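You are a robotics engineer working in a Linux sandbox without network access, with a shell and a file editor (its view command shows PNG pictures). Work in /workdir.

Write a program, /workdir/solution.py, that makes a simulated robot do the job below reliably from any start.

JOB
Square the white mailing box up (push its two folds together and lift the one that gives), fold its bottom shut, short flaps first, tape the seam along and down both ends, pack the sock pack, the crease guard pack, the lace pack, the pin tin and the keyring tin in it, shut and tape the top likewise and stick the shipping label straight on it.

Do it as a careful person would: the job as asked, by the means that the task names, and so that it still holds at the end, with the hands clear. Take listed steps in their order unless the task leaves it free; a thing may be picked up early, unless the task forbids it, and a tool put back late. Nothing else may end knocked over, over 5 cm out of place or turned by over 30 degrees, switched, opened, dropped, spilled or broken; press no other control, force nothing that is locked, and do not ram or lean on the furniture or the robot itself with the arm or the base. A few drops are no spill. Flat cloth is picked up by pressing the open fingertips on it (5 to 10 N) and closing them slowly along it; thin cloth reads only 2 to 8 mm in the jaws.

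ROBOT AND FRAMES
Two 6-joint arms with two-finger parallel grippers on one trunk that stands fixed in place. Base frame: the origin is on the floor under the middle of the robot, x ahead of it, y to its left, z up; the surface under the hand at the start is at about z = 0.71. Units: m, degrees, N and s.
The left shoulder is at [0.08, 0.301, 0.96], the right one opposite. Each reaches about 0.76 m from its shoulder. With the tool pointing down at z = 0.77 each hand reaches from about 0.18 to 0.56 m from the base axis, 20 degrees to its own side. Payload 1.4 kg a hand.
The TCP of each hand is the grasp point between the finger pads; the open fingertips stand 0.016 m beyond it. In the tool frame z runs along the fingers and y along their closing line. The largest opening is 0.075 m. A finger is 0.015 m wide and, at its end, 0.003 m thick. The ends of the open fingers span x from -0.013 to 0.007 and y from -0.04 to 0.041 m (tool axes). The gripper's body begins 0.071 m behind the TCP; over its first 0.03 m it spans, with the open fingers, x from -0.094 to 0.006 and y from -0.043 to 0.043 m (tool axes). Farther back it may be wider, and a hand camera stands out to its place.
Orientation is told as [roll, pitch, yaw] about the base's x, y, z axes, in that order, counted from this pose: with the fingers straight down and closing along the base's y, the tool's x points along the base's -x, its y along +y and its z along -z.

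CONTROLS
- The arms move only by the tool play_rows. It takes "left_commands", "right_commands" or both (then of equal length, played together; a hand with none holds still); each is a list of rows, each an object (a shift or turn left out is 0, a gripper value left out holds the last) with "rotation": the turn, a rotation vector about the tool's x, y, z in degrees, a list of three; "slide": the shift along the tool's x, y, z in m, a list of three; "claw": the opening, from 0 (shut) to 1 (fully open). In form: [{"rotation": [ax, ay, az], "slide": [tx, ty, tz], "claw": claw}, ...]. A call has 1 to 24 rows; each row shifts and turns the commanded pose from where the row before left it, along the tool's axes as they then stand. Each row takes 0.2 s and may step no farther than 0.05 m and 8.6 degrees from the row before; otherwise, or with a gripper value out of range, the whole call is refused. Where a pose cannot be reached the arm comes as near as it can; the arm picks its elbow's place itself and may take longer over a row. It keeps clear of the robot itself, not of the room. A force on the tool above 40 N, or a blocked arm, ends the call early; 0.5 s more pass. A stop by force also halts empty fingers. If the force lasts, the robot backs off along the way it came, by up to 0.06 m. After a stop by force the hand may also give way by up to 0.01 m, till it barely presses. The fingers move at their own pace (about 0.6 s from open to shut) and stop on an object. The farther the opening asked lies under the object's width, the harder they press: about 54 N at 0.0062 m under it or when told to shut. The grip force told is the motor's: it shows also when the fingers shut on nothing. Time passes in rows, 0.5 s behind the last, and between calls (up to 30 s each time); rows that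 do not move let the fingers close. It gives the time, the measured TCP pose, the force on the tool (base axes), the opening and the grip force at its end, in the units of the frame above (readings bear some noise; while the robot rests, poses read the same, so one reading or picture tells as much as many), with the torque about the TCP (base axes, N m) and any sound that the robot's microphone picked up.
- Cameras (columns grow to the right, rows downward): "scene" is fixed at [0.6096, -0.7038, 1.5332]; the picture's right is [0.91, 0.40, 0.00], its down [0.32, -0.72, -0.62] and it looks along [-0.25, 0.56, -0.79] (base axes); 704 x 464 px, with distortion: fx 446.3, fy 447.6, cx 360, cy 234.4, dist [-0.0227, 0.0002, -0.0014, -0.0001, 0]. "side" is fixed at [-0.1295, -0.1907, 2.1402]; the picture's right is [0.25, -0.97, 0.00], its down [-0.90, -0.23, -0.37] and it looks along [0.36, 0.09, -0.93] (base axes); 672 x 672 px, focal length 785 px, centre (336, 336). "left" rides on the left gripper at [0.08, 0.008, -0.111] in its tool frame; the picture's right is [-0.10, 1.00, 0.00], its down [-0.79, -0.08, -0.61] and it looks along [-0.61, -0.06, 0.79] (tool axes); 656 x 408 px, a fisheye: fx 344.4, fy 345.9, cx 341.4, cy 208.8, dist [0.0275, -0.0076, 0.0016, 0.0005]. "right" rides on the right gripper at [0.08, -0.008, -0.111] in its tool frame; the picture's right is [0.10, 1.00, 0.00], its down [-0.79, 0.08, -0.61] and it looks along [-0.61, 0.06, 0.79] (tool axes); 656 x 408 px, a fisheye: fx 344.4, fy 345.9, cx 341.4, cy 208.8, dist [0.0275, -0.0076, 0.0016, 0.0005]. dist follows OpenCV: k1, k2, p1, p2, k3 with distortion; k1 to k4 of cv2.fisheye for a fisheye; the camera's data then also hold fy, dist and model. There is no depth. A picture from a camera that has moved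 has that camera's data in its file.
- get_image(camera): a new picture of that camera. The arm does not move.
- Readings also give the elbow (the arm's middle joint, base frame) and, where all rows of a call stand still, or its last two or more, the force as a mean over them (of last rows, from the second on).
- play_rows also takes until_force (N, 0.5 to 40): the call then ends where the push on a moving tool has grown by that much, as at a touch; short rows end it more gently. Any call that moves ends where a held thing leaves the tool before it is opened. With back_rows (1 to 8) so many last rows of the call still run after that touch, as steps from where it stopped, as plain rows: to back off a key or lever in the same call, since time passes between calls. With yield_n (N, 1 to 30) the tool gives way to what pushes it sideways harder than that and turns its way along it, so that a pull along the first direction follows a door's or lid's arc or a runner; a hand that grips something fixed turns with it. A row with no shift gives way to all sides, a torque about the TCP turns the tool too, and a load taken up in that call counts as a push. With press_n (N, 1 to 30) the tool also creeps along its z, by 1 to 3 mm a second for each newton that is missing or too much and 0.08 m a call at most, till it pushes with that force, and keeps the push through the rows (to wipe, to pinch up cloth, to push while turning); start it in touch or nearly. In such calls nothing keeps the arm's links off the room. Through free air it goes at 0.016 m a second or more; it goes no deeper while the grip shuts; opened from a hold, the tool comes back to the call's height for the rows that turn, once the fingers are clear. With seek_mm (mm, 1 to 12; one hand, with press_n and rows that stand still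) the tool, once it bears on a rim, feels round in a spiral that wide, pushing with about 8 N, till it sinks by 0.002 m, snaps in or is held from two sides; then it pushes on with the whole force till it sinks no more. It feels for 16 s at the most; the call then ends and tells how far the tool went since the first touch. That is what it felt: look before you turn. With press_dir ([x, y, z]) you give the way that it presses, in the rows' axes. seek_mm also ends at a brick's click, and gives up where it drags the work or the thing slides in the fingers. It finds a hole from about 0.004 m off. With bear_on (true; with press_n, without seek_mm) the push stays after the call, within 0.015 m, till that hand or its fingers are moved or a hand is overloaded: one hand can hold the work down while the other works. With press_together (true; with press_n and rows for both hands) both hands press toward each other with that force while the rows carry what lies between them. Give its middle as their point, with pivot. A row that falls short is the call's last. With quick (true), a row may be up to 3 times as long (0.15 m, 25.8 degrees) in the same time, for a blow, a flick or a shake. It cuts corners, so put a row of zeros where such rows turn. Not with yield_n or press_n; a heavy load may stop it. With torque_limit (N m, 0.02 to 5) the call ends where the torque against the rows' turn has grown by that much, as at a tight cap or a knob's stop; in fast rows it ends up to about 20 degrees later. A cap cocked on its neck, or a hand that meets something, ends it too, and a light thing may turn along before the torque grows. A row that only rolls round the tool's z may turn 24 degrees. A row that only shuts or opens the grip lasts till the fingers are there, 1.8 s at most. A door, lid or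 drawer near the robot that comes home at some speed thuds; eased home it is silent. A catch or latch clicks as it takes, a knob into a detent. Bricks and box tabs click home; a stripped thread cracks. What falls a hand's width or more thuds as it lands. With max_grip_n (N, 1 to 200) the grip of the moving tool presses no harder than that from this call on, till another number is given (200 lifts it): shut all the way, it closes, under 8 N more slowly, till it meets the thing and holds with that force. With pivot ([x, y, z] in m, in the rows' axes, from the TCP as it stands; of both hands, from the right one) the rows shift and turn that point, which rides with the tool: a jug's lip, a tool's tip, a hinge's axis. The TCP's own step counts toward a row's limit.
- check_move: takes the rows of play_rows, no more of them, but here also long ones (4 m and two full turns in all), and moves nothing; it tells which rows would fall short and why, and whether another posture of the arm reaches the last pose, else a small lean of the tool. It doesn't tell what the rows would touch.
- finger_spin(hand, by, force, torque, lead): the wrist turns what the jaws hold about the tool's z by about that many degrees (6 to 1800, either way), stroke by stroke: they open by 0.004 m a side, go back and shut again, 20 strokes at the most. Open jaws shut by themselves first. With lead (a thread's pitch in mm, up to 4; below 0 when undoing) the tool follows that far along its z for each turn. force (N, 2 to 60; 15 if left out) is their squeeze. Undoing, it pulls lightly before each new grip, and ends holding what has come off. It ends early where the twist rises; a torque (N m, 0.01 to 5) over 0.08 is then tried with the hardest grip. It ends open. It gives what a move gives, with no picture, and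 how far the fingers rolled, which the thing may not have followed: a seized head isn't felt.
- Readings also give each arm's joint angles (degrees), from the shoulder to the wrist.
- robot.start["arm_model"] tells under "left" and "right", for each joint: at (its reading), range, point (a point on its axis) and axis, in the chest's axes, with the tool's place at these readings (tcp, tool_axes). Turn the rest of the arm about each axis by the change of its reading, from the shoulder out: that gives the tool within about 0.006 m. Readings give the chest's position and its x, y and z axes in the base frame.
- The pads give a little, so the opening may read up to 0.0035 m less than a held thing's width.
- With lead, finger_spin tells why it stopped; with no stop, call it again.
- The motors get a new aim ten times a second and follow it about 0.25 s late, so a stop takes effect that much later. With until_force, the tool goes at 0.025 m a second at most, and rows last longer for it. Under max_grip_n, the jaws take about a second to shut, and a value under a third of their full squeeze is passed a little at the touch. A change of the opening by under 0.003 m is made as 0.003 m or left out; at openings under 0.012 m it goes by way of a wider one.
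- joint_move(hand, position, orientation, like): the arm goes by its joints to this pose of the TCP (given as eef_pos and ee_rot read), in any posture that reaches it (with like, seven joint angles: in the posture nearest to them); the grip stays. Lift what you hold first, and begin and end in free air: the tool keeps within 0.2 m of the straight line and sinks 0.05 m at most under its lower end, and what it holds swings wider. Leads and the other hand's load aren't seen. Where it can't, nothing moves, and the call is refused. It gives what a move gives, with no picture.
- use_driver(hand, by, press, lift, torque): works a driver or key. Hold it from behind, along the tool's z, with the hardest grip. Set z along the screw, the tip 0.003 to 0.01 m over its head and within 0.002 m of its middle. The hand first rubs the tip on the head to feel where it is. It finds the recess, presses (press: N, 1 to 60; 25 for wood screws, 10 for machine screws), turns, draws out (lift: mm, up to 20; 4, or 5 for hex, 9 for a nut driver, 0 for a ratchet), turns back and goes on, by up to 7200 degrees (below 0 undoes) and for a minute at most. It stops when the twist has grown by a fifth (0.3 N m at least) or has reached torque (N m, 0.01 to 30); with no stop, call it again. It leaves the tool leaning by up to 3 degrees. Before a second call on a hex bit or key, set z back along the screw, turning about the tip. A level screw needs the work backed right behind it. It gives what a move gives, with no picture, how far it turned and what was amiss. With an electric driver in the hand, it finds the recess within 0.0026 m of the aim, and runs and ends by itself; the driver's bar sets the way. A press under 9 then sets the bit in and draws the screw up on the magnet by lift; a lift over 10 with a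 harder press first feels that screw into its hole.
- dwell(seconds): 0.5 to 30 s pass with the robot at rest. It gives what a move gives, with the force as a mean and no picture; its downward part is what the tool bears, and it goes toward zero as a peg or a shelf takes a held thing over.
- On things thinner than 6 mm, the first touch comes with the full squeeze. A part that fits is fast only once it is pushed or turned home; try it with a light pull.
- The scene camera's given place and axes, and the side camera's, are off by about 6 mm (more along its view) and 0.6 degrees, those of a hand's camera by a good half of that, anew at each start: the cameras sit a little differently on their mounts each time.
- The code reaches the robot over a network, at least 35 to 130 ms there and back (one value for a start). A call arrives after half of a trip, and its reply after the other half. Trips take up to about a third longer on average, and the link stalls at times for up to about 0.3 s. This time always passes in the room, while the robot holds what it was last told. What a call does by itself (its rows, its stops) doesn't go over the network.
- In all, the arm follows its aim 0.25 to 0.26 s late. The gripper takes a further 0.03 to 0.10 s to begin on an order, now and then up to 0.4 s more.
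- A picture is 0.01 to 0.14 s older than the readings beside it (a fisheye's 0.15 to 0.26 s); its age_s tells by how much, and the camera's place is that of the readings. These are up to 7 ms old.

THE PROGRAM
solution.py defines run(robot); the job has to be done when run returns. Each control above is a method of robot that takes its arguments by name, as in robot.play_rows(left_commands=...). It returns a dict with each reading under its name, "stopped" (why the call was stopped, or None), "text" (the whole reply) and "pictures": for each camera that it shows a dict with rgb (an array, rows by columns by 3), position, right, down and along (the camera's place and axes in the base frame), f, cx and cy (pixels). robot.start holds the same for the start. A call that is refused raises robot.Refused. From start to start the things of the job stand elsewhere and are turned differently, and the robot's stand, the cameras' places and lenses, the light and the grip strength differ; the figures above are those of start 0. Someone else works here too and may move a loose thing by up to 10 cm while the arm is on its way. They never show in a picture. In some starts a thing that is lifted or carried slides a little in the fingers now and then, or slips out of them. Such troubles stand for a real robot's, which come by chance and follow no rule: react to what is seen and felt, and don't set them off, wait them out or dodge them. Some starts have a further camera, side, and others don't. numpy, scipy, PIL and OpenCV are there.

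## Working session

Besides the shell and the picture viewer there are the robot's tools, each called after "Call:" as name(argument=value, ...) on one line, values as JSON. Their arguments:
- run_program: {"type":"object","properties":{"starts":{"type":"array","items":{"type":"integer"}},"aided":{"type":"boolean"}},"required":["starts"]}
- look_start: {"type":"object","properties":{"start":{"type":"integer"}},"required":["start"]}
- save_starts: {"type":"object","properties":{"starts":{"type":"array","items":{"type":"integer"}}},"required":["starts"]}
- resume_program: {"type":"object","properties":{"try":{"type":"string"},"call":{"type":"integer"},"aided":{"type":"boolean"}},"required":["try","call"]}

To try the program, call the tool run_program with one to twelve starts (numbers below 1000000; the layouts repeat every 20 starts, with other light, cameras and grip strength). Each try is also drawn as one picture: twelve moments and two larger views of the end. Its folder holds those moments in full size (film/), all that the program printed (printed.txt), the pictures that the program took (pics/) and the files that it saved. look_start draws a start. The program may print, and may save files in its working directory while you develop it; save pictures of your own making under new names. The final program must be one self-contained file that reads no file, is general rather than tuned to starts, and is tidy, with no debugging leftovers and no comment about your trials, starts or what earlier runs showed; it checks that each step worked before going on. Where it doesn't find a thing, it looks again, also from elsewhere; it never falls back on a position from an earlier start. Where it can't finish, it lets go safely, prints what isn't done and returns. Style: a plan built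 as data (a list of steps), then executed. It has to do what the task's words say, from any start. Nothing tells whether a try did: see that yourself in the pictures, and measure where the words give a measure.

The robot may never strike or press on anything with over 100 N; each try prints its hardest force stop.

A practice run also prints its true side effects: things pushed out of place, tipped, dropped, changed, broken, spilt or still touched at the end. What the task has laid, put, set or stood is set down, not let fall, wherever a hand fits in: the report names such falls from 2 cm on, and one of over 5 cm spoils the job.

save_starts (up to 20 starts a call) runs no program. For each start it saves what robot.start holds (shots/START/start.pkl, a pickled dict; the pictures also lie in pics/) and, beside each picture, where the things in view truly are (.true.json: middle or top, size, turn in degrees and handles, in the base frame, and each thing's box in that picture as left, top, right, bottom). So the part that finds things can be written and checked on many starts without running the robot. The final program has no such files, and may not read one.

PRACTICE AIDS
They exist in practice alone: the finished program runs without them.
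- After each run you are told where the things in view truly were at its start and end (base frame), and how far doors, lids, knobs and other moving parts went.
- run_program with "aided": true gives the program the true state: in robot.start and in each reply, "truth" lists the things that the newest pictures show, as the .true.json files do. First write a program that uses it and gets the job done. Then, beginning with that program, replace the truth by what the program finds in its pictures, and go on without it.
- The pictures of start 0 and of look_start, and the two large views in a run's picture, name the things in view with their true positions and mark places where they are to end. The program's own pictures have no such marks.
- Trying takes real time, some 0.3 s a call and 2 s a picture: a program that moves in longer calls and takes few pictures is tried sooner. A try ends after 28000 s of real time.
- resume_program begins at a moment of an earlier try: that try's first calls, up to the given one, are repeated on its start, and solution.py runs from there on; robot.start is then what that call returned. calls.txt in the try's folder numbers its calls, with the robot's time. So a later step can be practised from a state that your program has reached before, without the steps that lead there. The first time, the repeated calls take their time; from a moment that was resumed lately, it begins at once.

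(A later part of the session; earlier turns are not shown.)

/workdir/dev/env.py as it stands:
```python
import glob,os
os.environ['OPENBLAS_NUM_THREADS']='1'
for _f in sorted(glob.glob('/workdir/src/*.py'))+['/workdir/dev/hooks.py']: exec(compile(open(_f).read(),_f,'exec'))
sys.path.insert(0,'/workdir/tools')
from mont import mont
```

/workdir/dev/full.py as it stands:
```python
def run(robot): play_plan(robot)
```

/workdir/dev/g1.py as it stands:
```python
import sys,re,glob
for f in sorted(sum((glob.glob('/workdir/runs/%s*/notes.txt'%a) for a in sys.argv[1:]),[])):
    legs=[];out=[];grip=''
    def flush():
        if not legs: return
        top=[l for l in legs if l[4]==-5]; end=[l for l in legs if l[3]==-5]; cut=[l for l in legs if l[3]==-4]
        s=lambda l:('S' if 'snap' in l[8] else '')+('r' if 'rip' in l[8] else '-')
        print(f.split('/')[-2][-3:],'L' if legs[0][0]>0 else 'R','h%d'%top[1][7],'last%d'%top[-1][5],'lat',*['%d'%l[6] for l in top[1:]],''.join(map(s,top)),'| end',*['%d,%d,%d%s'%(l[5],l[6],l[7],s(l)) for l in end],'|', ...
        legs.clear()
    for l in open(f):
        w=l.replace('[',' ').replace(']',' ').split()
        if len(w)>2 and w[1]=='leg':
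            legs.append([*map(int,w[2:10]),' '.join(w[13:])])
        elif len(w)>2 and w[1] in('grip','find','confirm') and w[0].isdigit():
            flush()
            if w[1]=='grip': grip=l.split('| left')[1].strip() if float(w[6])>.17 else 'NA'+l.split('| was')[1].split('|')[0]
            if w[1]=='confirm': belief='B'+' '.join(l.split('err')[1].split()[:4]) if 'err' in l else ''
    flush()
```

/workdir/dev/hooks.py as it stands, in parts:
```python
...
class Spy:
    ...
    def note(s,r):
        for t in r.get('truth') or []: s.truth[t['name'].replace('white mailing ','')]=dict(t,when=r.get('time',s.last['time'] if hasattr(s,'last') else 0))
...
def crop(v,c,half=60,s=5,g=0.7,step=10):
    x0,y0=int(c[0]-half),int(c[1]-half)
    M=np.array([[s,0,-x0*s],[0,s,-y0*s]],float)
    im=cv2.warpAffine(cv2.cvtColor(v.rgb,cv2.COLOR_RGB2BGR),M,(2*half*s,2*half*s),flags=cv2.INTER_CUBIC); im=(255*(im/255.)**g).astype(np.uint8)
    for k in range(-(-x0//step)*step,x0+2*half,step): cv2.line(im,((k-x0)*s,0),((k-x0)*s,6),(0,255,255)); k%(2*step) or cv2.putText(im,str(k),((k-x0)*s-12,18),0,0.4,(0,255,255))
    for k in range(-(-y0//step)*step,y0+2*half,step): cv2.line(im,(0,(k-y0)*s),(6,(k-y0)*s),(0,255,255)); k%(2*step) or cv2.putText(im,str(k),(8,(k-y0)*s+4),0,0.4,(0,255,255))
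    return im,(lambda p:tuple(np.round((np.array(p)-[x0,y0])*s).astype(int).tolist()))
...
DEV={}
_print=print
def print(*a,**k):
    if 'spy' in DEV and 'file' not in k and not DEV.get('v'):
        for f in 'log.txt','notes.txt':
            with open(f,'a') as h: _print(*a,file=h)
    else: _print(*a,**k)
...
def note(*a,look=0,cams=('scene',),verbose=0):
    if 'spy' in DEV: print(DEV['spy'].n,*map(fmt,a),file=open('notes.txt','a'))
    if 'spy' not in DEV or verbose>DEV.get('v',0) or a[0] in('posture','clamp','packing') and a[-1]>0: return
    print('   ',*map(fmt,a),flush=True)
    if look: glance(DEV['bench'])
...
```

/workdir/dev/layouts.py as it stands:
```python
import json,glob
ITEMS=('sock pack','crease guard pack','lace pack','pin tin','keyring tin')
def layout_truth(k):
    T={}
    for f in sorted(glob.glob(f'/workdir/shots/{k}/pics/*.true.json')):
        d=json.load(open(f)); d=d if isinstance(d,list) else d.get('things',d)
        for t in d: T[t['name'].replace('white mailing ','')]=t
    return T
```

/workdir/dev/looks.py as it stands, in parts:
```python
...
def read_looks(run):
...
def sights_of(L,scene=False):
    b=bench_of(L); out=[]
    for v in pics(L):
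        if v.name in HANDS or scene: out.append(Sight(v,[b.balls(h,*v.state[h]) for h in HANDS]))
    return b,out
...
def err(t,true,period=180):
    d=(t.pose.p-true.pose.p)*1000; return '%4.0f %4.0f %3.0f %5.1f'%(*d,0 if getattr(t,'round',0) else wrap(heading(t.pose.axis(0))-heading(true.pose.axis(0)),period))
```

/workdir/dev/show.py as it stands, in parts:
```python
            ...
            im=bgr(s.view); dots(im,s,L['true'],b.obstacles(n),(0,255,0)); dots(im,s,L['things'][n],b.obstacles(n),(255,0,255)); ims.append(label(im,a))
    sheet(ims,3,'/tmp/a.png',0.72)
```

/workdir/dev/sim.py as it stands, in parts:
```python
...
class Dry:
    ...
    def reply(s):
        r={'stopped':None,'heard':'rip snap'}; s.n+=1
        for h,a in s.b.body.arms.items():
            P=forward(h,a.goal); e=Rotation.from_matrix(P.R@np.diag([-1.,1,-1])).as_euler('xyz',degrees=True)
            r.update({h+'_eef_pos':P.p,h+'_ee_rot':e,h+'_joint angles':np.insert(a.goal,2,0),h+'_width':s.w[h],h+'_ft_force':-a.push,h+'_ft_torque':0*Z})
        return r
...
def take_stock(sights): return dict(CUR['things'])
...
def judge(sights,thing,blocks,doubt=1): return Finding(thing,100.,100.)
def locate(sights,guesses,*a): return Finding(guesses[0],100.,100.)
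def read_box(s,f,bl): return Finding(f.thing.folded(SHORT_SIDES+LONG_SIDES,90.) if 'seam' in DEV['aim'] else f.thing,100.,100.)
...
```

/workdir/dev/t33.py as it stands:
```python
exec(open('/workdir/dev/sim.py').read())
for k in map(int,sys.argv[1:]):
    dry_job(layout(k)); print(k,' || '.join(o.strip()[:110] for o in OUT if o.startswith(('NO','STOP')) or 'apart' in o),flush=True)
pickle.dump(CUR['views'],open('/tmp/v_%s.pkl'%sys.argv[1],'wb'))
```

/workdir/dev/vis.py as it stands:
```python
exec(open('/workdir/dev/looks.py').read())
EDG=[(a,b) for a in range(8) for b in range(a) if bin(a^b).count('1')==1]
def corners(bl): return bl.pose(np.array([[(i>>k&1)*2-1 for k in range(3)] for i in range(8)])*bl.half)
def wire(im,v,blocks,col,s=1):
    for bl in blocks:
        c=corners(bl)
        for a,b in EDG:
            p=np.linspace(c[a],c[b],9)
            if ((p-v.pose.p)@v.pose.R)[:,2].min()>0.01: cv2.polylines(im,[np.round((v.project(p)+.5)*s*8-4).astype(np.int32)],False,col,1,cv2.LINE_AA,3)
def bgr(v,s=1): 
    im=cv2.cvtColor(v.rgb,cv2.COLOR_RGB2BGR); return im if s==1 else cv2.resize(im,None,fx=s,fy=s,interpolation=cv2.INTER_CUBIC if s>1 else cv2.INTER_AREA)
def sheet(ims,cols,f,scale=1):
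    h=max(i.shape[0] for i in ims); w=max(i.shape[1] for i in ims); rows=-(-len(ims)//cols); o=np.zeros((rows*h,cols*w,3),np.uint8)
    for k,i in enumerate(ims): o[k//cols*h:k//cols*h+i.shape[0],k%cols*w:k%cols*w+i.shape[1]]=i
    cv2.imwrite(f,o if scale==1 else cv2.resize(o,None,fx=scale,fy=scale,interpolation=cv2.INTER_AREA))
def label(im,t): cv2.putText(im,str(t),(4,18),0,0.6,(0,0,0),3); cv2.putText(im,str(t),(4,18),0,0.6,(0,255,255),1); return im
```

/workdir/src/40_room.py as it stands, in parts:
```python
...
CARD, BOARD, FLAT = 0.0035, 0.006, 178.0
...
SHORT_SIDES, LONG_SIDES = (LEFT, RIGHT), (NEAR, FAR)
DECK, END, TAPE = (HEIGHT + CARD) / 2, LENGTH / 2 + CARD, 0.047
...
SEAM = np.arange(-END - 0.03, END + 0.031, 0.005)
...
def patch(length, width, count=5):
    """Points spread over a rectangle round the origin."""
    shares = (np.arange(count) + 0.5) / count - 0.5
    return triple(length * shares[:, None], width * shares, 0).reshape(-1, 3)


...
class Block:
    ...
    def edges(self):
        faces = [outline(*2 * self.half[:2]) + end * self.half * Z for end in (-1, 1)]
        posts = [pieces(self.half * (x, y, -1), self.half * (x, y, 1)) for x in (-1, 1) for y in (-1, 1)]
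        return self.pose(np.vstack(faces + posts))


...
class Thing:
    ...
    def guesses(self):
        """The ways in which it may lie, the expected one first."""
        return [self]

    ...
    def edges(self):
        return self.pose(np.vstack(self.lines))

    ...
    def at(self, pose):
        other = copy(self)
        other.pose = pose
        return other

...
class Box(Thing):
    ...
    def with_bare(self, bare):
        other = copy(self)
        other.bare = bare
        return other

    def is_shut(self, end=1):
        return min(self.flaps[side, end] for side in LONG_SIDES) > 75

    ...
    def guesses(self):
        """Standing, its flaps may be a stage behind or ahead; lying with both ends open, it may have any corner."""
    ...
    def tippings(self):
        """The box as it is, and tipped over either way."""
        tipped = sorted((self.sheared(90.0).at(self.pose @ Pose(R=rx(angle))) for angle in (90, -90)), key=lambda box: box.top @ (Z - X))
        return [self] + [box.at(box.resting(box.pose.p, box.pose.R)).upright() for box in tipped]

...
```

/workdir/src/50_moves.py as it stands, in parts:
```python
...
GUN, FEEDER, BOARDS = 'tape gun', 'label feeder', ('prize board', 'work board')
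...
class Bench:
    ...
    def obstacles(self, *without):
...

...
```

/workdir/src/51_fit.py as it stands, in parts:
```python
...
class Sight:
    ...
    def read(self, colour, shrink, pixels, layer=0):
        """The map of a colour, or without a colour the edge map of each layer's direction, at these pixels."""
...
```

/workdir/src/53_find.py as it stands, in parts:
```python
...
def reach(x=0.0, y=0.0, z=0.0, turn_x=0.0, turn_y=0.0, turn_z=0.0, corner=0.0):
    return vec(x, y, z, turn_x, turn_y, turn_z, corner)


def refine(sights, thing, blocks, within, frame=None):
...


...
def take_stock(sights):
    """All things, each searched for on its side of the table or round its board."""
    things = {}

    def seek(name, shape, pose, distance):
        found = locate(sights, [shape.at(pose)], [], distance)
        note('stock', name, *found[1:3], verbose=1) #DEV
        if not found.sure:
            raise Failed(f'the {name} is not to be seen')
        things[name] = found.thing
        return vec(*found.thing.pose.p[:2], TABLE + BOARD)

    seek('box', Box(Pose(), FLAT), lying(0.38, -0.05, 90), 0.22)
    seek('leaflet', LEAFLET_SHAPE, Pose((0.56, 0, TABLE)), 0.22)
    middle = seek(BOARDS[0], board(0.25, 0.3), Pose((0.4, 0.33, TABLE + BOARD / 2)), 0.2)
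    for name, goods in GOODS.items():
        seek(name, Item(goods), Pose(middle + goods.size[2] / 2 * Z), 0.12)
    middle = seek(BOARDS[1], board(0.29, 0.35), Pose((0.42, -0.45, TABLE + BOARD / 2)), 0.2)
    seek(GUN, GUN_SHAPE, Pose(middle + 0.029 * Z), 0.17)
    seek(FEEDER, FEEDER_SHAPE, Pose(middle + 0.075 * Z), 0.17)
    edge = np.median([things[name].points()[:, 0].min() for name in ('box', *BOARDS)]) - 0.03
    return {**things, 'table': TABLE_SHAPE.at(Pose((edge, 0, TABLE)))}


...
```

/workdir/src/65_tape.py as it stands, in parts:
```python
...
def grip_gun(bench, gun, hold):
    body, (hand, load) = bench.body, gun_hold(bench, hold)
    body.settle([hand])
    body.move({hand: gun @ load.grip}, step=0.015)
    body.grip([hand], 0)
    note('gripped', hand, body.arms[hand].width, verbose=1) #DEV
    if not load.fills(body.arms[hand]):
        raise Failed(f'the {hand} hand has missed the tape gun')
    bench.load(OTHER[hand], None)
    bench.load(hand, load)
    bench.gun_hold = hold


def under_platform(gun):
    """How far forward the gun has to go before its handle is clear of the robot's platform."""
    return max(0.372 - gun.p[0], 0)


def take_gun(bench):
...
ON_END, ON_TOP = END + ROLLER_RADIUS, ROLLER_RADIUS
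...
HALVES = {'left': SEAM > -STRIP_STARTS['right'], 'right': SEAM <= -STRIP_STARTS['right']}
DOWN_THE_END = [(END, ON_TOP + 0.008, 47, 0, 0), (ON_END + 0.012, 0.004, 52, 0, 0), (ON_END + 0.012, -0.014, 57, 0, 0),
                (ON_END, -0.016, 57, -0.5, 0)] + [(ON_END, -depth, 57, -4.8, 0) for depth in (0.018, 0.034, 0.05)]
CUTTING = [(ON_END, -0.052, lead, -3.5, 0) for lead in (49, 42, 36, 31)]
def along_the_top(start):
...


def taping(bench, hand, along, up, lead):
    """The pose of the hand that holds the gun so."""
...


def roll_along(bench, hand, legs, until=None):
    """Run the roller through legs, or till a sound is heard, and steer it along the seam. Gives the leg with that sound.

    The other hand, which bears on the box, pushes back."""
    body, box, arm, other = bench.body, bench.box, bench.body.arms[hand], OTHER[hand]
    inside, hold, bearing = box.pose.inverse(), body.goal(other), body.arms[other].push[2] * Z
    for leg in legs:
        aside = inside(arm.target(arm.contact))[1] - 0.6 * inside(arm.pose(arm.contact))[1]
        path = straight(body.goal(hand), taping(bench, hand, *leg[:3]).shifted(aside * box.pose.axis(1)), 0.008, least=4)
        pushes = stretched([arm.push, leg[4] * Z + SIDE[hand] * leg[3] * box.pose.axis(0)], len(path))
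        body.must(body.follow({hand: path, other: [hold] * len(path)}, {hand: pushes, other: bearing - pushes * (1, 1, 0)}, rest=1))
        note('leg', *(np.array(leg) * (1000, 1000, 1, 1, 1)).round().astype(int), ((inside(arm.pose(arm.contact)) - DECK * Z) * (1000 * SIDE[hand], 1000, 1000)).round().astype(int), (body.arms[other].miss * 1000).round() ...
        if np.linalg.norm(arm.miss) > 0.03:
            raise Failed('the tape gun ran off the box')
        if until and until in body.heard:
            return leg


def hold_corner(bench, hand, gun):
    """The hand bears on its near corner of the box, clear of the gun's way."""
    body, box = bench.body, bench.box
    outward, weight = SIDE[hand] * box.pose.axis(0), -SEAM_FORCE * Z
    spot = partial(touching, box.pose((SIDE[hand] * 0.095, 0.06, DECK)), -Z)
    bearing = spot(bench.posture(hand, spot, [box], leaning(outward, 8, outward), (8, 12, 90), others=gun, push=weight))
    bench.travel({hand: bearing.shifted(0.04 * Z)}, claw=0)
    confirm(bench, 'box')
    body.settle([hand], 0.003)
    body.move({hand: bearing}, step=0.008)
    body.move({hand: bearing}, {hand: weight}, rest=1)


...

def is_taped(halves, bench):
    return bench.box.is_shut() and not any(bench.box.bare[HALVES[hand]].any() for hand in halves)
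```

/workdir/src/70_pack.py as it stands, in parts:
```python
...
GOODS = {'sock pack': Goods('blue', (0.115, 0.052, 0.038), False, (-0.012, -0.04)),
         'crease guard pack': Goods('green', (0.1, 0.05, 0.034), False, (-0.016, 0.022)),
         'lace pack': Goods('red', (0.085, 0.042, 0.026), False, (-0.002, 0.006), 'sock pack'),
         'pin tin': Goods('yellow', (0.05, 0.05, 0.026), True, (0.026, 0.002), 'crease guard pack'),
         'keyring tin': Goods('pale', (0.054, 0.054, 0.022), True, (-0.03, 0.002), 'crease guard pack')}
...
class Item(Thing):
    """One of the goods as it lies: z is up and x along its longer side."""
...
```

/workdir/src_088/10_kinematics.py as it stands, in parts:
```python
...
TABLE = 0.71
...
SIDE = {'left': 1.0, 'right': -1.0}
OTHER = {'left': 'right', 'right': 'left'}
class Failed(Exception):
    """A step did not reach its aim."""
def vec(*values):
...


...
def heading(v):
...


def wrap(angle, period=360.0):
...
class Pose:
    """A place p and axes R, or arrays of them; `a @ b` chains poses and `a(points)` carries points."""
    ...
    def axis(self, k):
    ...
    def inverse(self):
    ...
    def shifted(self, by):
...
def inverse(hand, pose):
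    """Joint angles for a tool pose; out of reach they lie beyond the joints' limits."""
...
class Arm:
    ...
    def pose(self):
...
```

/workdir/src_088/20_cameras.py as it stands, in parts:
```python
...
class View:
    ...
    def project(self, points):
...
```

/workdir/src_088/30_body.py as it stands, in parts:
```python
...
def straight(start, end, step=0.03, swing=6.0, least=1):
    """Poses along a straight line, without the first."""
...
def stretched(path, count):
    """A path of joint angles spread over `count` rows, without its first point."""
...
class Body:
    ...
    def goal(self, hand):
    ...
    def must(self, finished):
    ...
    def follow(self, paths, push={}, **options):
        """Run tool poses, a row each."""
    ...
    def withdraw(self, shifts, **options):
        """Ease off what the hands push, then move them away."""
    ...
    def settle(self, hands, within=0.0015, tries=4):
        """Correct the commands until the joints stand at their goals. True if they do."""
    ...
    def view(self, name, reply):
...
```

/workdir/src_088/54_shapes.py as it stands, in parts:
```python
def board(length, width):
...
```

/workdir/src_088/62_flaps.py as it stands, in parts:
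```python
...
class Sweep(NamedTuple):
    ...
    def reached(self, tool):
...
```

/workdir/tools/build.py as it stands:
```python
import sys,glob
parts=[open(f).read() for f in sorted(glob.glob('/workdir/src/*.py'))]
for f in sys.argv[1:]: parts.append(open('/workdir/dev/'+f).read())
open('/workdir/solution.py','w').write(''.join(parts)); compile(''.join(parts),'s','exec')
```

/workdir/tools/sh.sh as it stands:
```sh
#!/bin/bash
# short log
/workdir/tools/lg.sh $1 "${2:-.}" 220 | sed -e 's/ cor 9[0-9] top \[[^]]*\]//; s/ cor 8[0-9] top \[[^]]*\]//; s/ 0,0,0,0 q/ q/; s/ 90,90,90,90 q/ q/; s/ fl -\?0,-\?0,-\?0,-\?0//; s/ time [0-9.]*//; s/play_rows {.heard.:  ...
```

```bash
cd /workdir; python3 - <<'EOF'
import re
p='/workdir/src/65_tape.py'; s=open(p).read()
a=s.index('def roll_along('); b=s.index('def hold_corner(')
s=s[:a]+'''def roll_along(bench, hand, legs, shift):
    """Run the roller through legs, and yield what is heard on each. The other hand, which bears on the box, pushes back.

    The legs' `shift`, in the box's axes, is adapted to steer along the seam and to follow the face on which the roller bears.
    Under a downward push the arm drifts toward the robot."""
    body, box, arm, other = bench.body, bench.box, bench.body.arms[hand], OTHER[hand]
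    hold, bearing = body.goal(other), body.arms[other].push[2] * Z
    for along, up, lead, outward, upward in legs:
        push = vec(SIDE[hand] * outward * (1 + 0.15 * min(bench.attempt, 2)), 0, upward)
        path = straight(body.goal(hand), taping(bench, hand, along, up, lead).shifted(box.pose.R @ (shift + 0.001 * upward * Y)), 0.008, least=4)
        pushes = stretched([arm.push, box.pose.R @ push], len(path))
        body.must(body.follow({hand: path, other: [hold] * len(path)}, {hand: pushes, other: bearing - pushes * (1, 1, 0)}, rest=1))
        off = box.pose.inverse()(arm.pose(arm.contact)) - (SIDE[hand] * along, 0, DECK + up)
        note('leg', *(np.array([along, up, lead, outward, upward]) * (1000, 1000, 1, 1, 1)).round().astype(int), ((off + (SIDE[hand] * along, 0, up)) * (1000 * SIDE[hand], 1000, 1000)).round().astype(int), (shift * 1000).round().astype(int), body.heard, verbose=1) #DEV
        shift[:] = np.clip(shift - 0.6 * off * Y + 0.7 * (off - shift) * (np.abs(push) > 4), -0.01, 0.01)
        if np.linalg.norm(off) > 0.035:
            raise Failed('the tape gun ran off the box')
        yield body.heard


'''+s[b:]
a=s.index("    body.settle([hand], 0.003)\n    try:"); b=s.index('def is_taped(')
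s=s[:a]+'''    body.settle([hand])
    roll, laid = partial(roll_along, bench, hand, shift=np.zeros(3)), False
    try:
        sounds = list(roll(along_the_top(start) + DOWN_THE_END))
        laid = 'snap' not in str(sounds[:-2]) and 'rip' in str(sounds[-3:])
    except Failed:
        list(roll(DOWN_THE_END))
    cut = next((leg for leg, sound in zip(CUTTING, roll(CUTTING)) if 'snap' in sound), None)
    list(roll([(*(cut or CUTTING[-1])[:3], 0, 0), (ON_END + 0.03, -0.04, 40, 0, 0)]))
    body.withdraw({other: 0.04 * Z})
    if not (laid and cut):
        raise Failed('the tape was not cut' if laid else 'the tape has not taken all the way')
    bench.box = bench.box.with_bare(bench.box.bare & ~HALVES[hand])


'''+s[b:]
open(p,'w').write(s)
EOF
sed -i "s/l\[4\]==-5\]; end/l[4]==-5]; end/" dev/g1.py; python3 tools/build.py hooks.py full.py; tools/sh.sh 088_start172 "whole_bottom" | cut -c1-190 | head -24; tools/sh.sh 088_start167 | grep -B2 -A2 "jammed\|missed" | cut -c1-170
```

```text
tape_whole_bottom_seam#0 c508
find #34 box 0.342 0.000 0.845 yaw 91.4 q 0.21 w 437 err -4 2 -1 -0.2 cor 0 fl -1,-1,-0,-0
tape 99999999999999999999999999999999999999999999999999999999999999
tip_box_on_its_side#0 c513
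find #36 box 0.313 0.003 0.799 yaw 87.4 q 0.32 w 320 err -29 3 -27 -0.7 cor -1 BAD
turn_box_top_up#0 c534
clamp right [-96.  14.   2.  15.] -0.101
confirm #37 box here 2 62/346 around 0 71 belief err -29 3 -27 -0.7 cor -1 BAD
find #38 box 0.357 -0.000 0.799 yaw 90.4 q 0.35 w 486 err -18 0 -26 -0.5 cor 1 BAD
turn_box_top_up#1 c554
clamp right [-96.  12.   3.  15.] -0.09917
clamp right [-108.   15.   -0.   15.] -0.6587
confirm #39 box here 1 46/188 around 3 52 belief err -18 0 -26 -0.5 cor 1 BAD
find #40 box 0.332 0.016 0.763 yaw 89.8 2,0,0,0 q 0.35 w 573 err -13 5 -12 -0.8 cor -0 fl 2,0,-1,-1 BAD
set_box_on_work_spot#0 c576
confirm #41 box here 0 184/557 around 1 181 belief err -13 5 -12 -0.8 cor -0 fl 2,0,-1,-1 BAD
find #42 box 0.350 -0.000 0.762 yaw 89.6 0,0,0,2 q 0.30 w 554 err -7 1 -13 -0.7 cor -0 fl -1,-0,-1,1 BAD
pack_sock_pack#0 c594
!! 609 1141.3 play_rows {'stopped in row 1 (left hand)': 'the held thing left the tool; the commanded pose is now the measured one'} stopped in row 1 (left hand): the held thing left the too
pack the sock pack: a move was cut short (stopped in row 1 (left hand): the held thing left the tool; the commanded pose is now the measured one)
find #44 sock pack 0.397 0.471 0.735 yaw -91.5 q 0.42 w 126 err -0 2 0 -0.5
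pack_sock_pack#1 c617
confirm #46 box here 3 123/367 around 2 121 belief err -7 1 -13 -0.7 cor -0 fl -1,-0,-1,1 BAD
find #47 sock pack 0.385 -0.018 0.769 yaw 93.7 q 0.19 w 139 err -5 -3 33 -0.3 BAD
fold_short_bottom_flaps#0 c127
confirm #9 box here 1 109/405 around 1 108 belief err -14 1 -8 0.1 cor 0 fl 0,1,0,-0 BAD
fold the short bottom flaps: a flap is jammed
find #10 box 0.379 -0.121 0.847 yaw 90.1 90,94,0,0 q 0.30 w 514 err -20 -9 4 1.2 cor 0 fl -1,0,0,-0 BAD
find #11 box 0.382 -0.122 0.845 yaw 90.5 90,90,-2,0 q 0.30 w 505 err -4 -3 0 -1.5 cor -0 fl -1,-4,-2,-0
--
take the tape gun in the right hand: a move was cut short (stopped in row 20 (right hand): the arm was blocked; the commanded pose is now the measured one)
take_tape_gun_in_right_hand#1 c339
take the tape gun in the right hand: the left hand has missed the tape gun
take_tape_gun_in_right_hand#2 c383
!! 384 711.1 play_rows {'left hand out of reach, approached as far as the arm can': "row 14 (row 14: the arm can't take that pose from this posture; short by 0.031 m and 
--
find #55 box 0.390 -0.039 0.765 yaw 85.9 90,80,2,26 q 0.30 w 464 err -6 1 3 0.4 cor -1 fl -1,-0,2,-1
fold_long_top_flaps#0 c803
fold the long top flaps: a flap is jammed
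find #57 box 0.380 -0.039 0.766 yaw 83.1 90,82,2,32 q 0.29 w 511 err -5 1 4 0.4 cor -0 fl -1,-0,1,-0
set_box_on_work_spot#0 c863
```

```bash
cd /workdir; awk '$1>=803 && $1<=863' runs/088_start167/notes.txt | sed 's/ cor [0-9]* top[^]]*\]//' | cut -c1-100 | awk 'NR<16 || NR%5==0'; echo;  awk '$1>=127 && $1<=180' runs/088_start167/notes.txt | grep sweep | awk 'NR%4==1' | cut -c1-80; echo; awk '$1>=360 && $1<=412' runs/088_start167/notes.txt | cut -c1-150
```

```text
803 locate 109 106 -7 61
803 find #55 box 0.390 -0.039 0.765 yaw 85.9 90,80,2,26 90,90,90,90 q 0.30 w 464 err -6 1 3 0.4 cor 
803 posture right [-1. -2. 18.] 0.9559
803 posture left [-0. -0.  1.] 0.998
807 locate 94
807 confirm #56 box here 4 88/299 around 3 94 belief err -6 0 3 0.4 cor -1 fl -1,-0,2,-1
812 sweep 2 26 | 2 25 | 6 6
813 sweep 2 35 | 0 30 | 5.6 5.8
814 sweep 2 40 | -2 34 | 5.6 6.4
815 sweep 2 44 | -3 35 | 6 7.2
816 sweep 2 45 | -4 37 | 6.6 8.2
817 sweep 2 47 | -4 39 | 7.4 9.2
818 sweep 2 49 | -4 41 | 8.2 10.2
819 sweep 2 51 | -4 44 | 9 11.2
820 sweep 2 54 | -4 48 | 9.8 12.2
825 sweep 2 59 | -9 66 | 13.2 9.2
830 sweep 2 60 | -9 67 | 13.2 4.2
835 sweep 2 60 | -8 66 | 13.2 3
840 sweep 2 60 | -8 66 | 13.2 3
845 sweep 2 60 | -8 65 | 13.2 3
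863 locate 118 9 114 -23 42

135 sweep 0 0 | -1 -1 | 3.5 3.5
139 sweep 29 29 | 22 24 | 3.5 3.9
143 sweep 50 50 | 49 49 | 5.7 4.7
147 sweep 125 125 | 128 126 | 3.7 3.3
151 sweep 153 153 | 147 150 | 4.1 3.1
155 sweep 153 153 | 147 150 | 7.3 3.9
159 sweep 153 153 | 147 150 | 7.7 4.7
163 sweep 153 153 | 147 150 | 7.7 5.5
167 sweep 153 153 | 147 150 | 7.7 6.3

360 gripped right 0.0217
364 meet [  0.321   0.1     1.088 -38.526 -60.     86.866] 0.7751
367 viewpoint left [ -0.05   0.18   0.   -48.29  28.13 -21.31] 2.959
371 grip #23 right 1 q 0.19 w 253 moved 10 mm 1 deg | was -1 -4 -14 p 0.3 s -1.2 | left -2 -4 -4 p -0.4 s -1.2
380 gripped left 0.0574
390 meet [  0.325   0.101   1.078 -42.497 -57.988  91.186] 0.8047
394 viewpoint left [  0.2   -0.2    0.   -51.24  25.52 -19.5 ] 2.959
398 grip #24 right 1 q 0.21 w 255 moved 7 mm 4 deg | was -2 -4 -9 p 3.6 s -0.7 | left -1 -4 -4 p -0.6 s -0.7
407 gripped left 0.05
412 meet [  0.381   0.15    0.97  112.117  55.696  99.535] 0.5072
```

```bash
cd /workdir; export MALLOC_TRIM_THRESHOLD_=500000000 MALLOC_MMAP_THRESHOLD_=500000000; python3 - <<'EOF'
import sys; sys.path.insert(0,'/workdir/tools'); from sub import sub
sub('62','min((angle - starts[hand] + sweeps[hand].late for','min((max(angle - starts[hand], 0) + sweeps[hand].late for')
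sub('62','''    raise Failed('a flap is jammed')
''','''    if any(angle < limits[hand] - 10 for hand, angle in reached.items()):
        raise Failed('a flap is jammed')
''')
sub('40','''    random = np.random.default_rng(0)
''','')
sub('40','random.uniform(','CHANCE.uniform(')
sub('40','tried[random.choice(best, count)] + random.normal(','tried[CHANCE.choice(best, count)] + CHANCE.normal(')
sub('40','''def search(''','''CHANCE = np.random.default_rng(0)


def search(''')
sub('65','HOLDS = LEFT_TAPING','LEFT_TAPING')
EOF
python3 tools/build.py hooks.py full.py; cat dev/p4.py; cat dev/p1.py; (time python3 dev/t33.py 12 3) 2>&1 | cut -c1-900
```

```text
exec(open('/workdir/dev/vis.py').read())
import re
notes=[]
def note(*a,**k): notes.append(' '.join(map(fmt,a)))
def flaps(t): return np.array([t.flaps[s,1] for s in SHORT_SIDES+LONG_SIDES])
rows=[]
for r in sys.argv[2:]:
    Ls=read_looks(r); before=None
    for i,L in enumerate(Ls):
        if L['kind']!='find' or L['true'] is None or not re.search(sys.argv[1],L['name']+' '+L['aim']): continue
        b,S=sights_of(L); n=L['name']; t=L['things'][n]; true=L['true']; bl=b.obstacles(n); t0=time.time(); notes.clear()
        if n=='box' and os.environ.get('OLD') and before is not None: t=before
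        f=locate(S,t.tippings() if re.search('turn|tip',L['aim']) else t.guesses(),bl,.11)
        if n=='box': f=read_box(S,f.thing,bl); before=true; b.box=f.thing; tp=taped_halves(b,S)
        g=f.thing; d=np.linalg.norm(g.pose.p-true.pose.p)*1000; yaw=0 if getattr(g,'round',0) else abs(wrap(heading(g.pose.axis(0))-heading(true.pose.axis(0)),180))
        row=dict(run=r[-3:],i=i,name=n,aim=L['aim'],d=d,yaw=yaw,q=f.score/f.weight,w=f.weight,t=time.time()-t0,notes=list(notes),e=err(g,true))
        if n=='box': row.update(cor=abs(g.corner-true.corner),top=g.top@true.top,fl=flaps(g)-flaps(true),true=flaps(true),tp=tp)
        else: row.update(cor=0,top=float(np.allclose(g.size,true.size)) if n in GOODS else 1,fl=np.zeros(4),true=0)
        rows.append(row)
pickle.dump(rows,open('/tmp/p4_%s.pkl'%sys.argv[2],'wb'))
exec(open('/workdir/dev/vis.py').read())
Q={}
def note(*a,**k): Q[a[1]]=a[2:]
for r in sys.argv[1:]:
    L=read_looks(r)[0]; b,S=sights_of(L); t0=time.time(); th=take_stock(S)
    print(r,'%.0fs'%(time.time()-t0),' | '.join('%s %s q%.2f'%(n[:3],' '.join(err(t,L['true'][n],360 if n in(GUN,FEEDER) else 180).split()[k] for k in (0,1,3)),Q[n][0]/Q[n][1]) for n,t in th.items() if n in Q),flush=True)
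tape the left half of the bottom seam: the tape has not taken all the way
tape the left half of the bottom seam: the tape has not taken all the way
tape the left half of the bottom seam: the tape has not taken all the way
tape the left half of the bottom seam: the tape has not taken all the way
12 take the tape gun in the left hand: apart -10 kr30@0.85 5 || STOPPED could not tape the left half of the bottom seam
tape the left half of the bottom seam: the tape has not taken all the way
tape the left half of the bottom seam: the tape has not taken all the way
tape the left half of the bottom seam: the tape has not taken all the way
tape the left half of the bottom seam: the tape has not taken all the way
3 take the tape gun in the left hand: apart -10 || STOPPED could not tape the left half of the bottom seam

real	1m5.587s
user	0m41.326s
sys	0m19.438s
```

```bash
cd /workdir; export MALLOC_TRIM_THRESHOLD_=500000000 MALLOC_MMAP_THRESHOLD_=500000000; sed -i "s/r={'stopped':None,'heard':'rip snap'}/r={'stopped':None,'heard':'snap' if any(abs(np.hypot(*a.push[:2])-3.5)<.1 for a in s.b.body.arms.values()) else 'rip'}/" dev/sim.py
cat > dev/p4.py <<'EOF'
exec(open('/workdir/dev/vis.py').read())
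import re
notes=[]
def note(*a,**k): notes.append(' '.join(map(fmt,a)))
def flaps(t): return np.array([t.flaps[s,1] for s in SHORT_SIDES+LONG_SIDES])
N=0
for r in sys.argv[2:]:
    Ls=read_looks(r)
    for i,L in enumerate(Ls):
        if L['kind'] not in('find','confirm') or L['true'] is None or not re.search(sys.argv[1],L['kind']+' '+L['name']+' '+L['aim']): continue
        b,S=sights_of(L); n=L['name']; t=L['things'][n]; true=L['true']; bl=b.obstacles(n); t0=time.time(); notes.clear(); N+=1
        if n=='box' and t.is_shut() and 'left half' not in L['aim']: t=t.with_bare(np.zeros(len(SEAM),bool) if 'right' not in L['aim'] or L['kind']=='find' else ~HALVES['left'])
        f=locate(S,[t] if L['kind']=='confirm' else t.tippings() if re.search('turn|tip',L['aim']) else t.guesses(),bl,.11)
        if n=='box' and L['kind']=='find': f=read_box(S,f,bl)
        g=f.thing; d=np.linalg.norm(g.pose.p-true.pose.p)*1000; old=np.linalg.norm(g.pose.p-L['found'].pose.p)*1000 if L.get('found') is not None and hasattr(L['found'],'pose') else -1
        yaw=0 if getattr(g,'round',0) else abs(wrap(heading(g.pose.axis(0))-heading(true.pose.axis(0)),180))
        fl=np.abs(flaps(g)-flaps(true)).max() if n=='box' and L['kind']=='find' else 0
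        if not f.sure or (d>9 and old>6) or yaw>4 or fl>12: print(r[-3:],i,L['kind'],n,'|',L['aim'],'| sure' if f.sure else '| UNSURE','q %.2f w %.0f'%(f.score/max(f.weight,1),f.weight),'err',err(g,true),'vs old %.0f'%old,'fl %.0f'%fl,'%.1fs'%(time.time()-t0),flush=True)
print(N,'looks')
EOF
(python3 dev/t33.py 12 3 2>&1 | cut -c1-700) > /tmp/o1 & (timeout 560 python3 dev/p4.py . 088_start177 088_start163 088_start169 > /tmp/o2 2>&1); wait; cat /tmp/o1 /tmp/o2
```

```text
12 take the tape gun in the left hand: apart -10 kr30@0.85 5 || take the tape gun in the right hand: apart -9 || put the tape gun back: apart -7 || take the tape gun in the left hand: apart -8 || take the tape gun in the right hand: apart -8 || put the tape gun back: apart -7
3 take the tape gun in the left hand: apart -9 || take the tape gun in the right hand: apart -7 || put the tape gun back: apart -6 jr 4 || take the tape gun in the left hand: apart -11 || take the tape gun in the right hand: apart -7 || put the tape gun back: apart -8 jr 4
177 8 find box | fold the short bottom flaps | sure q 0.32 w 562 err  -16  -15  -6  -5.6 vs old 0 fl 2 3.9s
163 2 find box | draw the flat box to the work spot | sure q 0.31 w 647 err  -21   -2   3  -7.6 vs old 0 fl 0 2.3s
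169 3 confirm box | square the box up | sure q 0.34 w 249 err  -10    9   1   5.6 vs old 4 fl 0 0.6s
169 4 find box | square the box up | sure q 0.41 w 535 err  -13   20   9   7.6 vs old 1 fl 1 1.9s
169 6 find box | turn the box bottom up | sure q 0.34 w 612 err  -22  -11  -7  -5.7 vs old 0 fl 0 3.0s
169 7 confirm box | fold the short bottom flaps | sure q 0.25 w 388 err  -22  -10  -7  -5.6 vs old 1 fl 0 0.6s
169 8 find box | fold the short bottom flaps | sure q 0.34 w 587 err  -19  -10  -6  -6.7 vs old 0 fl 1 3.6s
169 9 confirm box | fold the long bottom flaps | sure q 0.36 w 302 err    0  -10 -10  -5.3 vs old 1 fl 0 0.7s
176 looks
```

```bash
cd /workdir; export MALLOC_TRIM_THRESHOLD_=500000000 MALLOC_MMAP_THRESHOLD_=500000000; (python3 dev/p1.py 088_start163 088_start172 > /tmp/o1 2>&1) & python3 dev/p1.py 088_start167 088_start179 > /tmp/o2 2>&1; wait; cat /tmp/o1 /tmp/o2
rm -rf src_089; cp -r src src_089; df -h /workdir | tail -1; du -sh state runs
```

```text
Traceback (most recent call last):
  File "/workdir/dev/p1.py", line 6, in <module>
    print(r,'%.0fs'%(time.time()-t0),' | '.join('%s %s q%.2f'%(n[:3],' '.join(err(t,L['true'][n],360 if n in(GUN,FEEDER) else 180).split()[k] for k in (0,1,3)),Q[n][0]/Q[n][1]) for n,t in th.items() if n in Q),flush=True)
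                                     ~~~~~~~~~~^^^^^^^^^^^^^^^^^^^^^^^^^^^^^^^^^^^^^^^^^^^^^^^^^^^^^^^^^^^^^^^^^^^^^^^^^^^^^^^^^^^^^^^^^^^^^^^^^^^^^^^^^^^^^^^^^^^^^^^^^^^^^^^^^^^^^^^^^^^^^^^^^^^^^^^^^^^^^^^^^^
  File "/workdir/dev/p1.py", line 6, in <genexpr>
    print(r,'%.0fs'%(time.time()-t0),' | '.join('%s %s q%.2f'%(n[:3],' '.join(err(t,L['true'][n],360 if n in(GUN,FEEDER) else 180).split()[k] for k in (0,1,3)),Q[n][0]/Q[n][1]) for n,t in th.items() if n in Q),flush=True)
                                                                     ~~~~~~~~^^^^^^^^^^^^^^^^^^^^^^^^^^^^^^^^^^^^^^^^^^^^^^^^^^^^^^^^^^^^^^^^^^^^^^^^^^^^^^^^^^
  File "/workdir/dev/p1.py", line 6, in <genexpr>
    print(r,'%.0fs'%(time.time()-t0),' | '.join('%s %s q%.2f'%(n[:3],' '.join(err(t,L['true'][n],360 if n in(GUN,FEEDER) else 180).split()[k] for k in (0,1,3)),Q[n][0]/Q[n][1]) for n,t in th.items() if n in Q),flush=True)
                                                                                    ~~~~~~~~~^^^
KeyError: 'leaflet'
Traceback (most recent call last):
  File "/workdir/dev/p1.py", line 6, in <module>
    print(r,'%.0fs'%(time.time()-t0),' | '.join('%s %s q%.2f'%(n[:3],' '.join(err(t,L['true'][n],360 if n in(GUN,FEEDER) else 180).split()[k] for k in (0,1,3)),Q[n][0]/Q[n][1]) for n,t in th.items() if n in Q),flush=True)
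                                     ~~~~~~~~~~^^^^^^^^^^^^^^^^^^^^^^^^^^^^^^^^^^^^^^^^^^^^^^^^^^^^^^^^^^^^^^^^^^^^^^^^^^^^^^^^^^^^^^^^^^^^^^^^^^^^^^^^^^^^^^^^^^^^^^^^^^^^^^^^^^^^^^^^^^^^^^^^^^^^^^^^^^^^^^^^^^
  File "/workdir/dev/p1.py", line 6, in <genexpr>
    print(r,'%.0fs'%(time.time()-t0),' | '.join('%s %s q%.2f'%(n[:3],' '.join(err(t,L['true'][n],360 if n in(GUN,FEEDER) else 180).split()[k] for k in (0,1,3)),Q[n][0]/Q[n][1]) for n,t in th.items() if n in Q),flush=True)
                                                                     ~~~~~~~~^^^^^^^^^^^^^^^^^^^^^^^^^^^^^^^^^^^^^^^^^^^^^^^^^^^^^^^^^^^^^^^^^^^^^^^^^^^^^^^^^^
  File "/workdir/dev/p1.py", line 6, in <genexpr>
    print(r,'%.0fs'%(time.time()-t0),' | '.join('%s %s q%.2f'%(n[:3],' '.join(err(t,L['true'][n],360 if n in(GUN,FEEDER) else 180).split()[k] for k in (0,1,3)),Q[n][0]/Q[n][1]) for n,t in th.items() if n in Q),flush=True)
                                                                                    ~~~~~~~~~^^^
KeyError: 'leaflet'
/dev/vda        252G  5.8G   76G   8% /
540M	state
3.7G	runs
```

```bash
cd /workdir; export MALLOC_TRIM_THRESHOLD_=500000000 MALLOC_MMAP_THRESHOLD_=500000000; sed -i "s/for n,t in th.items() if n in Q)/for n,t in th.items() if n in Q and n in L['true'])/" dev/p1.py; (python3 dev/p1.py 088_start163 088_start172 > /tmp/o1 2>&1) & python3 dev/p1.py 088_start167 088_start179 > /tmp/o2 2>&1; wait; cut -c1-330 /tmp/o1 /tmp/o2
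```

```text
088_start163 29s box -2 -1 -0.0 q0.34 | pri -4 -0 0.2 q0.25 | soc -3 1 0.2 q0.44 | cre -3 0 0.3 q0.44 | lac -4 0 1.2 q0.40 | pin -2 -0 0.0 q0.44 | key -2 -0 0.0 q0.38 | wor -4 2 0.0 q0.40 | tap -2 2 0.1 q0.42 | lab -2 1 0.4 q0.44
088_start172 30s box 345 67 -11.0 q0.11 | lea 6 -1 -0.4 q0.35 | pri -1 2 -0.3 q0.30 | soc 0 2 -0.4 q0.42 | cre 0 2 -0.5 q0.37 | lac 0 -29 7.1 q0.34 | pin -1 2 0.0 q0.47 | key -1 2 0.0 q0.43 | wor -5 4 0.0 q0.35 | tap -3 3 0.1 q0.41 | lab -5 3 0.4 q0.45
088_start167 29s box -3 -0 -0.2 q0.31 | pri -4 -1 0.3 q0.28 | soc -3 -0 -0.3 q0.38 | cre -2 1 1.7 q0.37 | lac -1 0 1.4 q0.37 | pin -2 -0 0.0 q0.45 | key -3 -2 0.0 q0.36 | wor -5 1 0.6 q0.34 | tap -3 0 -0.5 q0.39 | lab -4 1 0.5 q0.41
088_start179 30s box -2 3 -0.3 q0.30 | pri -0 -0 -0.3 q0.26 | soc 1 1 0.5 q0.43 | cre 1 1 -0.2 q0.42 | lac 0 1 -0.8 q0.36 | pin -0 1 0.0 q0.45 | key 0 1 0.0 q0.24 | wor -4 2 -0.2 q0.30 | tap -4 1 -1.1 q0.39 | lab -3 0 -0.4 q0.43
```

```bash
cd /workdir; export MALLOC_TRIM_THRESHOLD_=500000000 MALLOC_MMAP_THRESHOLD_=500000000; python3 - <<'EOF'
import sys; sys.path.insert(0,'/workdir/tools'); from sub import sub
sub('53','''        found = locate(sights, [shape.at(pose)], [], distance)
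''','''        found = locate(sights, [shape.at(pose)], [], distance)
        if found.score < 0.24 * found.weight:
            note('quarters', name, *found[1:3], verbose=1) #DEV
            quarters = [shape.at(pose.shifted(offset)) for offset in patch(2 * distance, 2 * distance, 2)]
            found = max(found, locate(sights, quarters, [], distance / 2), key=lambda finding: finding.score)
''')
sub('53','''"""All things, each searched for on its side of the table or round its board."""''','''"""All things, each searched for on its side of the table or round its board; after a poor match, quarter by quarter."""''')
EOF
python3 tools/build.py hooks.py full.py
cat > dev/p1.py <<'EOF'
exec(open('/workdir/dev/vis.py').read())
Q={};R=[]
def note(*a,**k):
    Q[a[1]]=a[2:]
    if a[0]=='quarters': R.append('%s %.2f'%(a[1][:3],a[2]/a[3]))
for r in sys.argv[1:]:
    L=read_looks(r)[0]; b,S=sights_of(L)
    for k in range(2):
        t0=time.time(); R.clear(); th=take_stock(S); e={n:err(t,L['true'][n],360 if n in(GUN,FEEDER) else 180).split() for n,t in th.items() if n in Q and n in L['true']}
        print(r[-3:],'%.0fs'%(time.time()-t0),'redo',R,'minq %.2f'%min(Q[n][0]/Q[n][1] for n in th if n in Q),*['| %s %s q%.2f'%(n[:3],' '.join(x),Q[n][0]/Q[n][1]) for n,x in e.items() if np.hypot(float(x[0]),float(x[1]))>9 or abs(float(x[3]))>4],flush=True)
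EOF
(timeout 570 python3 dev/p1.py $(ls runs | grep 088_) > /tmp/o1 2>&1) & timeout 570 python3 dev/p1.py $(ls runs | grep 087_) > /tmp/o2 2>&1; wait; cut -c1-200 /tmp/o1 /tmp/o2
```

```text
163 28s redo [] minq 0.25
163 24s redo [] minq 0.26
165 30s redo [] minq 0.28 | lea 9 -11 0 -0.0 q0.36
165 27s redo [] minq 0.28 | lea 9 -1 0 0.3 q0.36
167 33s redo [] minq 0.28
167 27s redo [] minq 0.28
169 34s redo [] minq 0.29
169 29s redo [] minq 0.29
172 51s redo ['box 0.11'] minq 0.30 | lac -0 -30 0 6.7 q0.34
172 42s redo ['box 0.11'] minq 0.30 | lac 0 -33 0 5.7 q0.34
175 32s redo [] minq 0.29
175 27s redo [] minq 0.29
177 32s redo [] minq 0.25
177 27s redo [] minq 0.25
179 39s redo ['key 0.23'] minq 0.24
179 33s redo ['key 0.24'] minq 0.24
140 29s redo [] minq 0.24
140 25s redo [] minq 0.25
143 36s redo ['pri 0.24'] minq 0.24
143 35s redo ['pri 0.24'] minq 0.24
145 35s redo [] minq 0.28 | lea 9 -2 -0 0.2 q0.31
145 30s redo [] minq 0.28 | lea 9 -2 0 0.1 q0.31
147 34s redo [] minq 0.28
147 29s redo [] minq 0.28 | lea -4 -9 0 -0.7 q0.34
149 35s redo [] minq 0.32 | lea 7 -6 0 0.1 q0.35
149 27s redo [] minq 0.33 | lea 7 -6 0 0.1 q0.35
152 32s redo [] minq 0.28 | lac -2 -24 0 3.5 q0.36
152 28s redo [] minq 0.28 | lac -1 -23 0 4.7 q0.36
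157 32s redo [] minq 0.26 | lea 9 -3 0 -0.6 q0.39
157 27s redo [] minq 0.26 | lea 9 -3 -0 -0.6 q0.39
158 38s redo ['key 0.24'] minq 0.24
158 33s redo ['key 0.23'] minq 0.24
```

```bash
cd /workdir; export MALLOC_TRIM_THRESHOLD_=500000000 MALLOC_MMAP_THRESHOLD_=500000000; cat > dev/p8.py <<'EOF'
exec(open('/workdir/dev/vis.py').read())
def note(*a,**k):
    if a[0]=='locate': _print(a)
L=read_looks('088_start172')[0]; b,S=sights_of(L); n='lace pack'; true=L['true'][n]; bel=L['things'][n]
print('true',true.pose.p,heading(true.pose.axis(0)),'belief then',bel.pose.p)
mid=vec(*L['things'][BOARDS[0]].pose.p[:2],TABLE+BOARD)
f=locate(S,[Item(GOODS[n]).at(Pose(mid+.013*Z))],[],.12); print('found',f.thing.pose.p,f[1:3]); g=judge(S,refine(S,true,[],reach(.006,.006,turn_z=3)),[]); print('at truth',g.thing.pose.p,g[1:3]); print('board',mid)
ims=[]
for s in sorted(S,key=lambda s:np.linalg.norm(s.view.pose.p-true.pose.p))[:3]:
    c=s.view.project(true.pose.p); im,to=crop(s.view,c,70,3)
    for t,col in((true,(0,255,0)),(f.thing,(255,0,255))):
        for p in s.view.project(t.edges().mean(1)): cv2.circle(im,to(p),1,col,-1)
    ims.append(im)
cv2.imwrite('/tmp/a.png',np.hstack(ims))
EOF
python3 dev/p8.py
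```

```text
true [0.21  0.48  0.729] -90.0 belief then [0.21  0.447 0.729]
('locate', -12, 94, 121)
found [0.21  0.447 0.729] (np.float64(140.85823096904872), np.float64(413.0248528197408))
at truth [0.207 0.481 0.729] (np.float64(144.16467646297764), np.float64(343.424972884357))
board [0.299 0.427 0.716]
```

View /tmp/a.png

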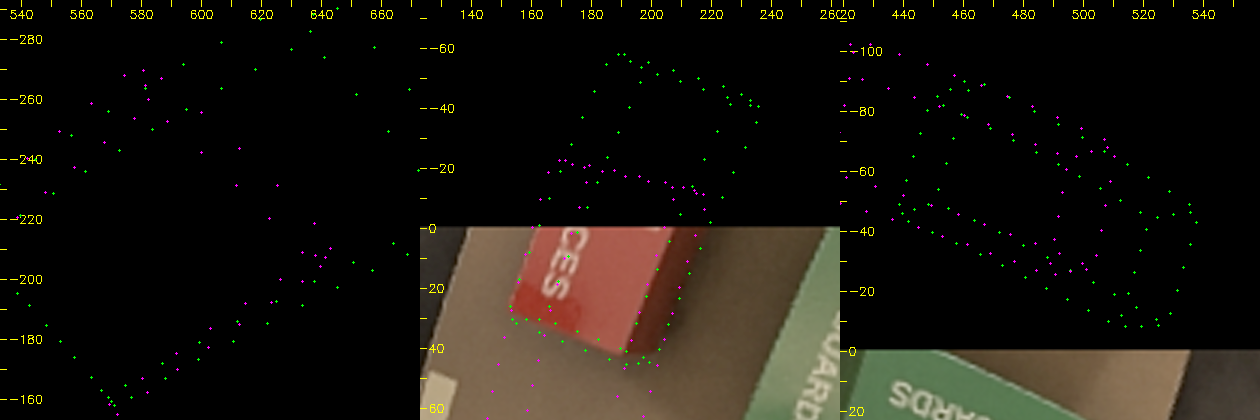

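```bash
cd /workdir; python3 tools/build.py hooks.py full.py; rm -rf src_089; cp -r src src_089
```

```text
(no output)
```

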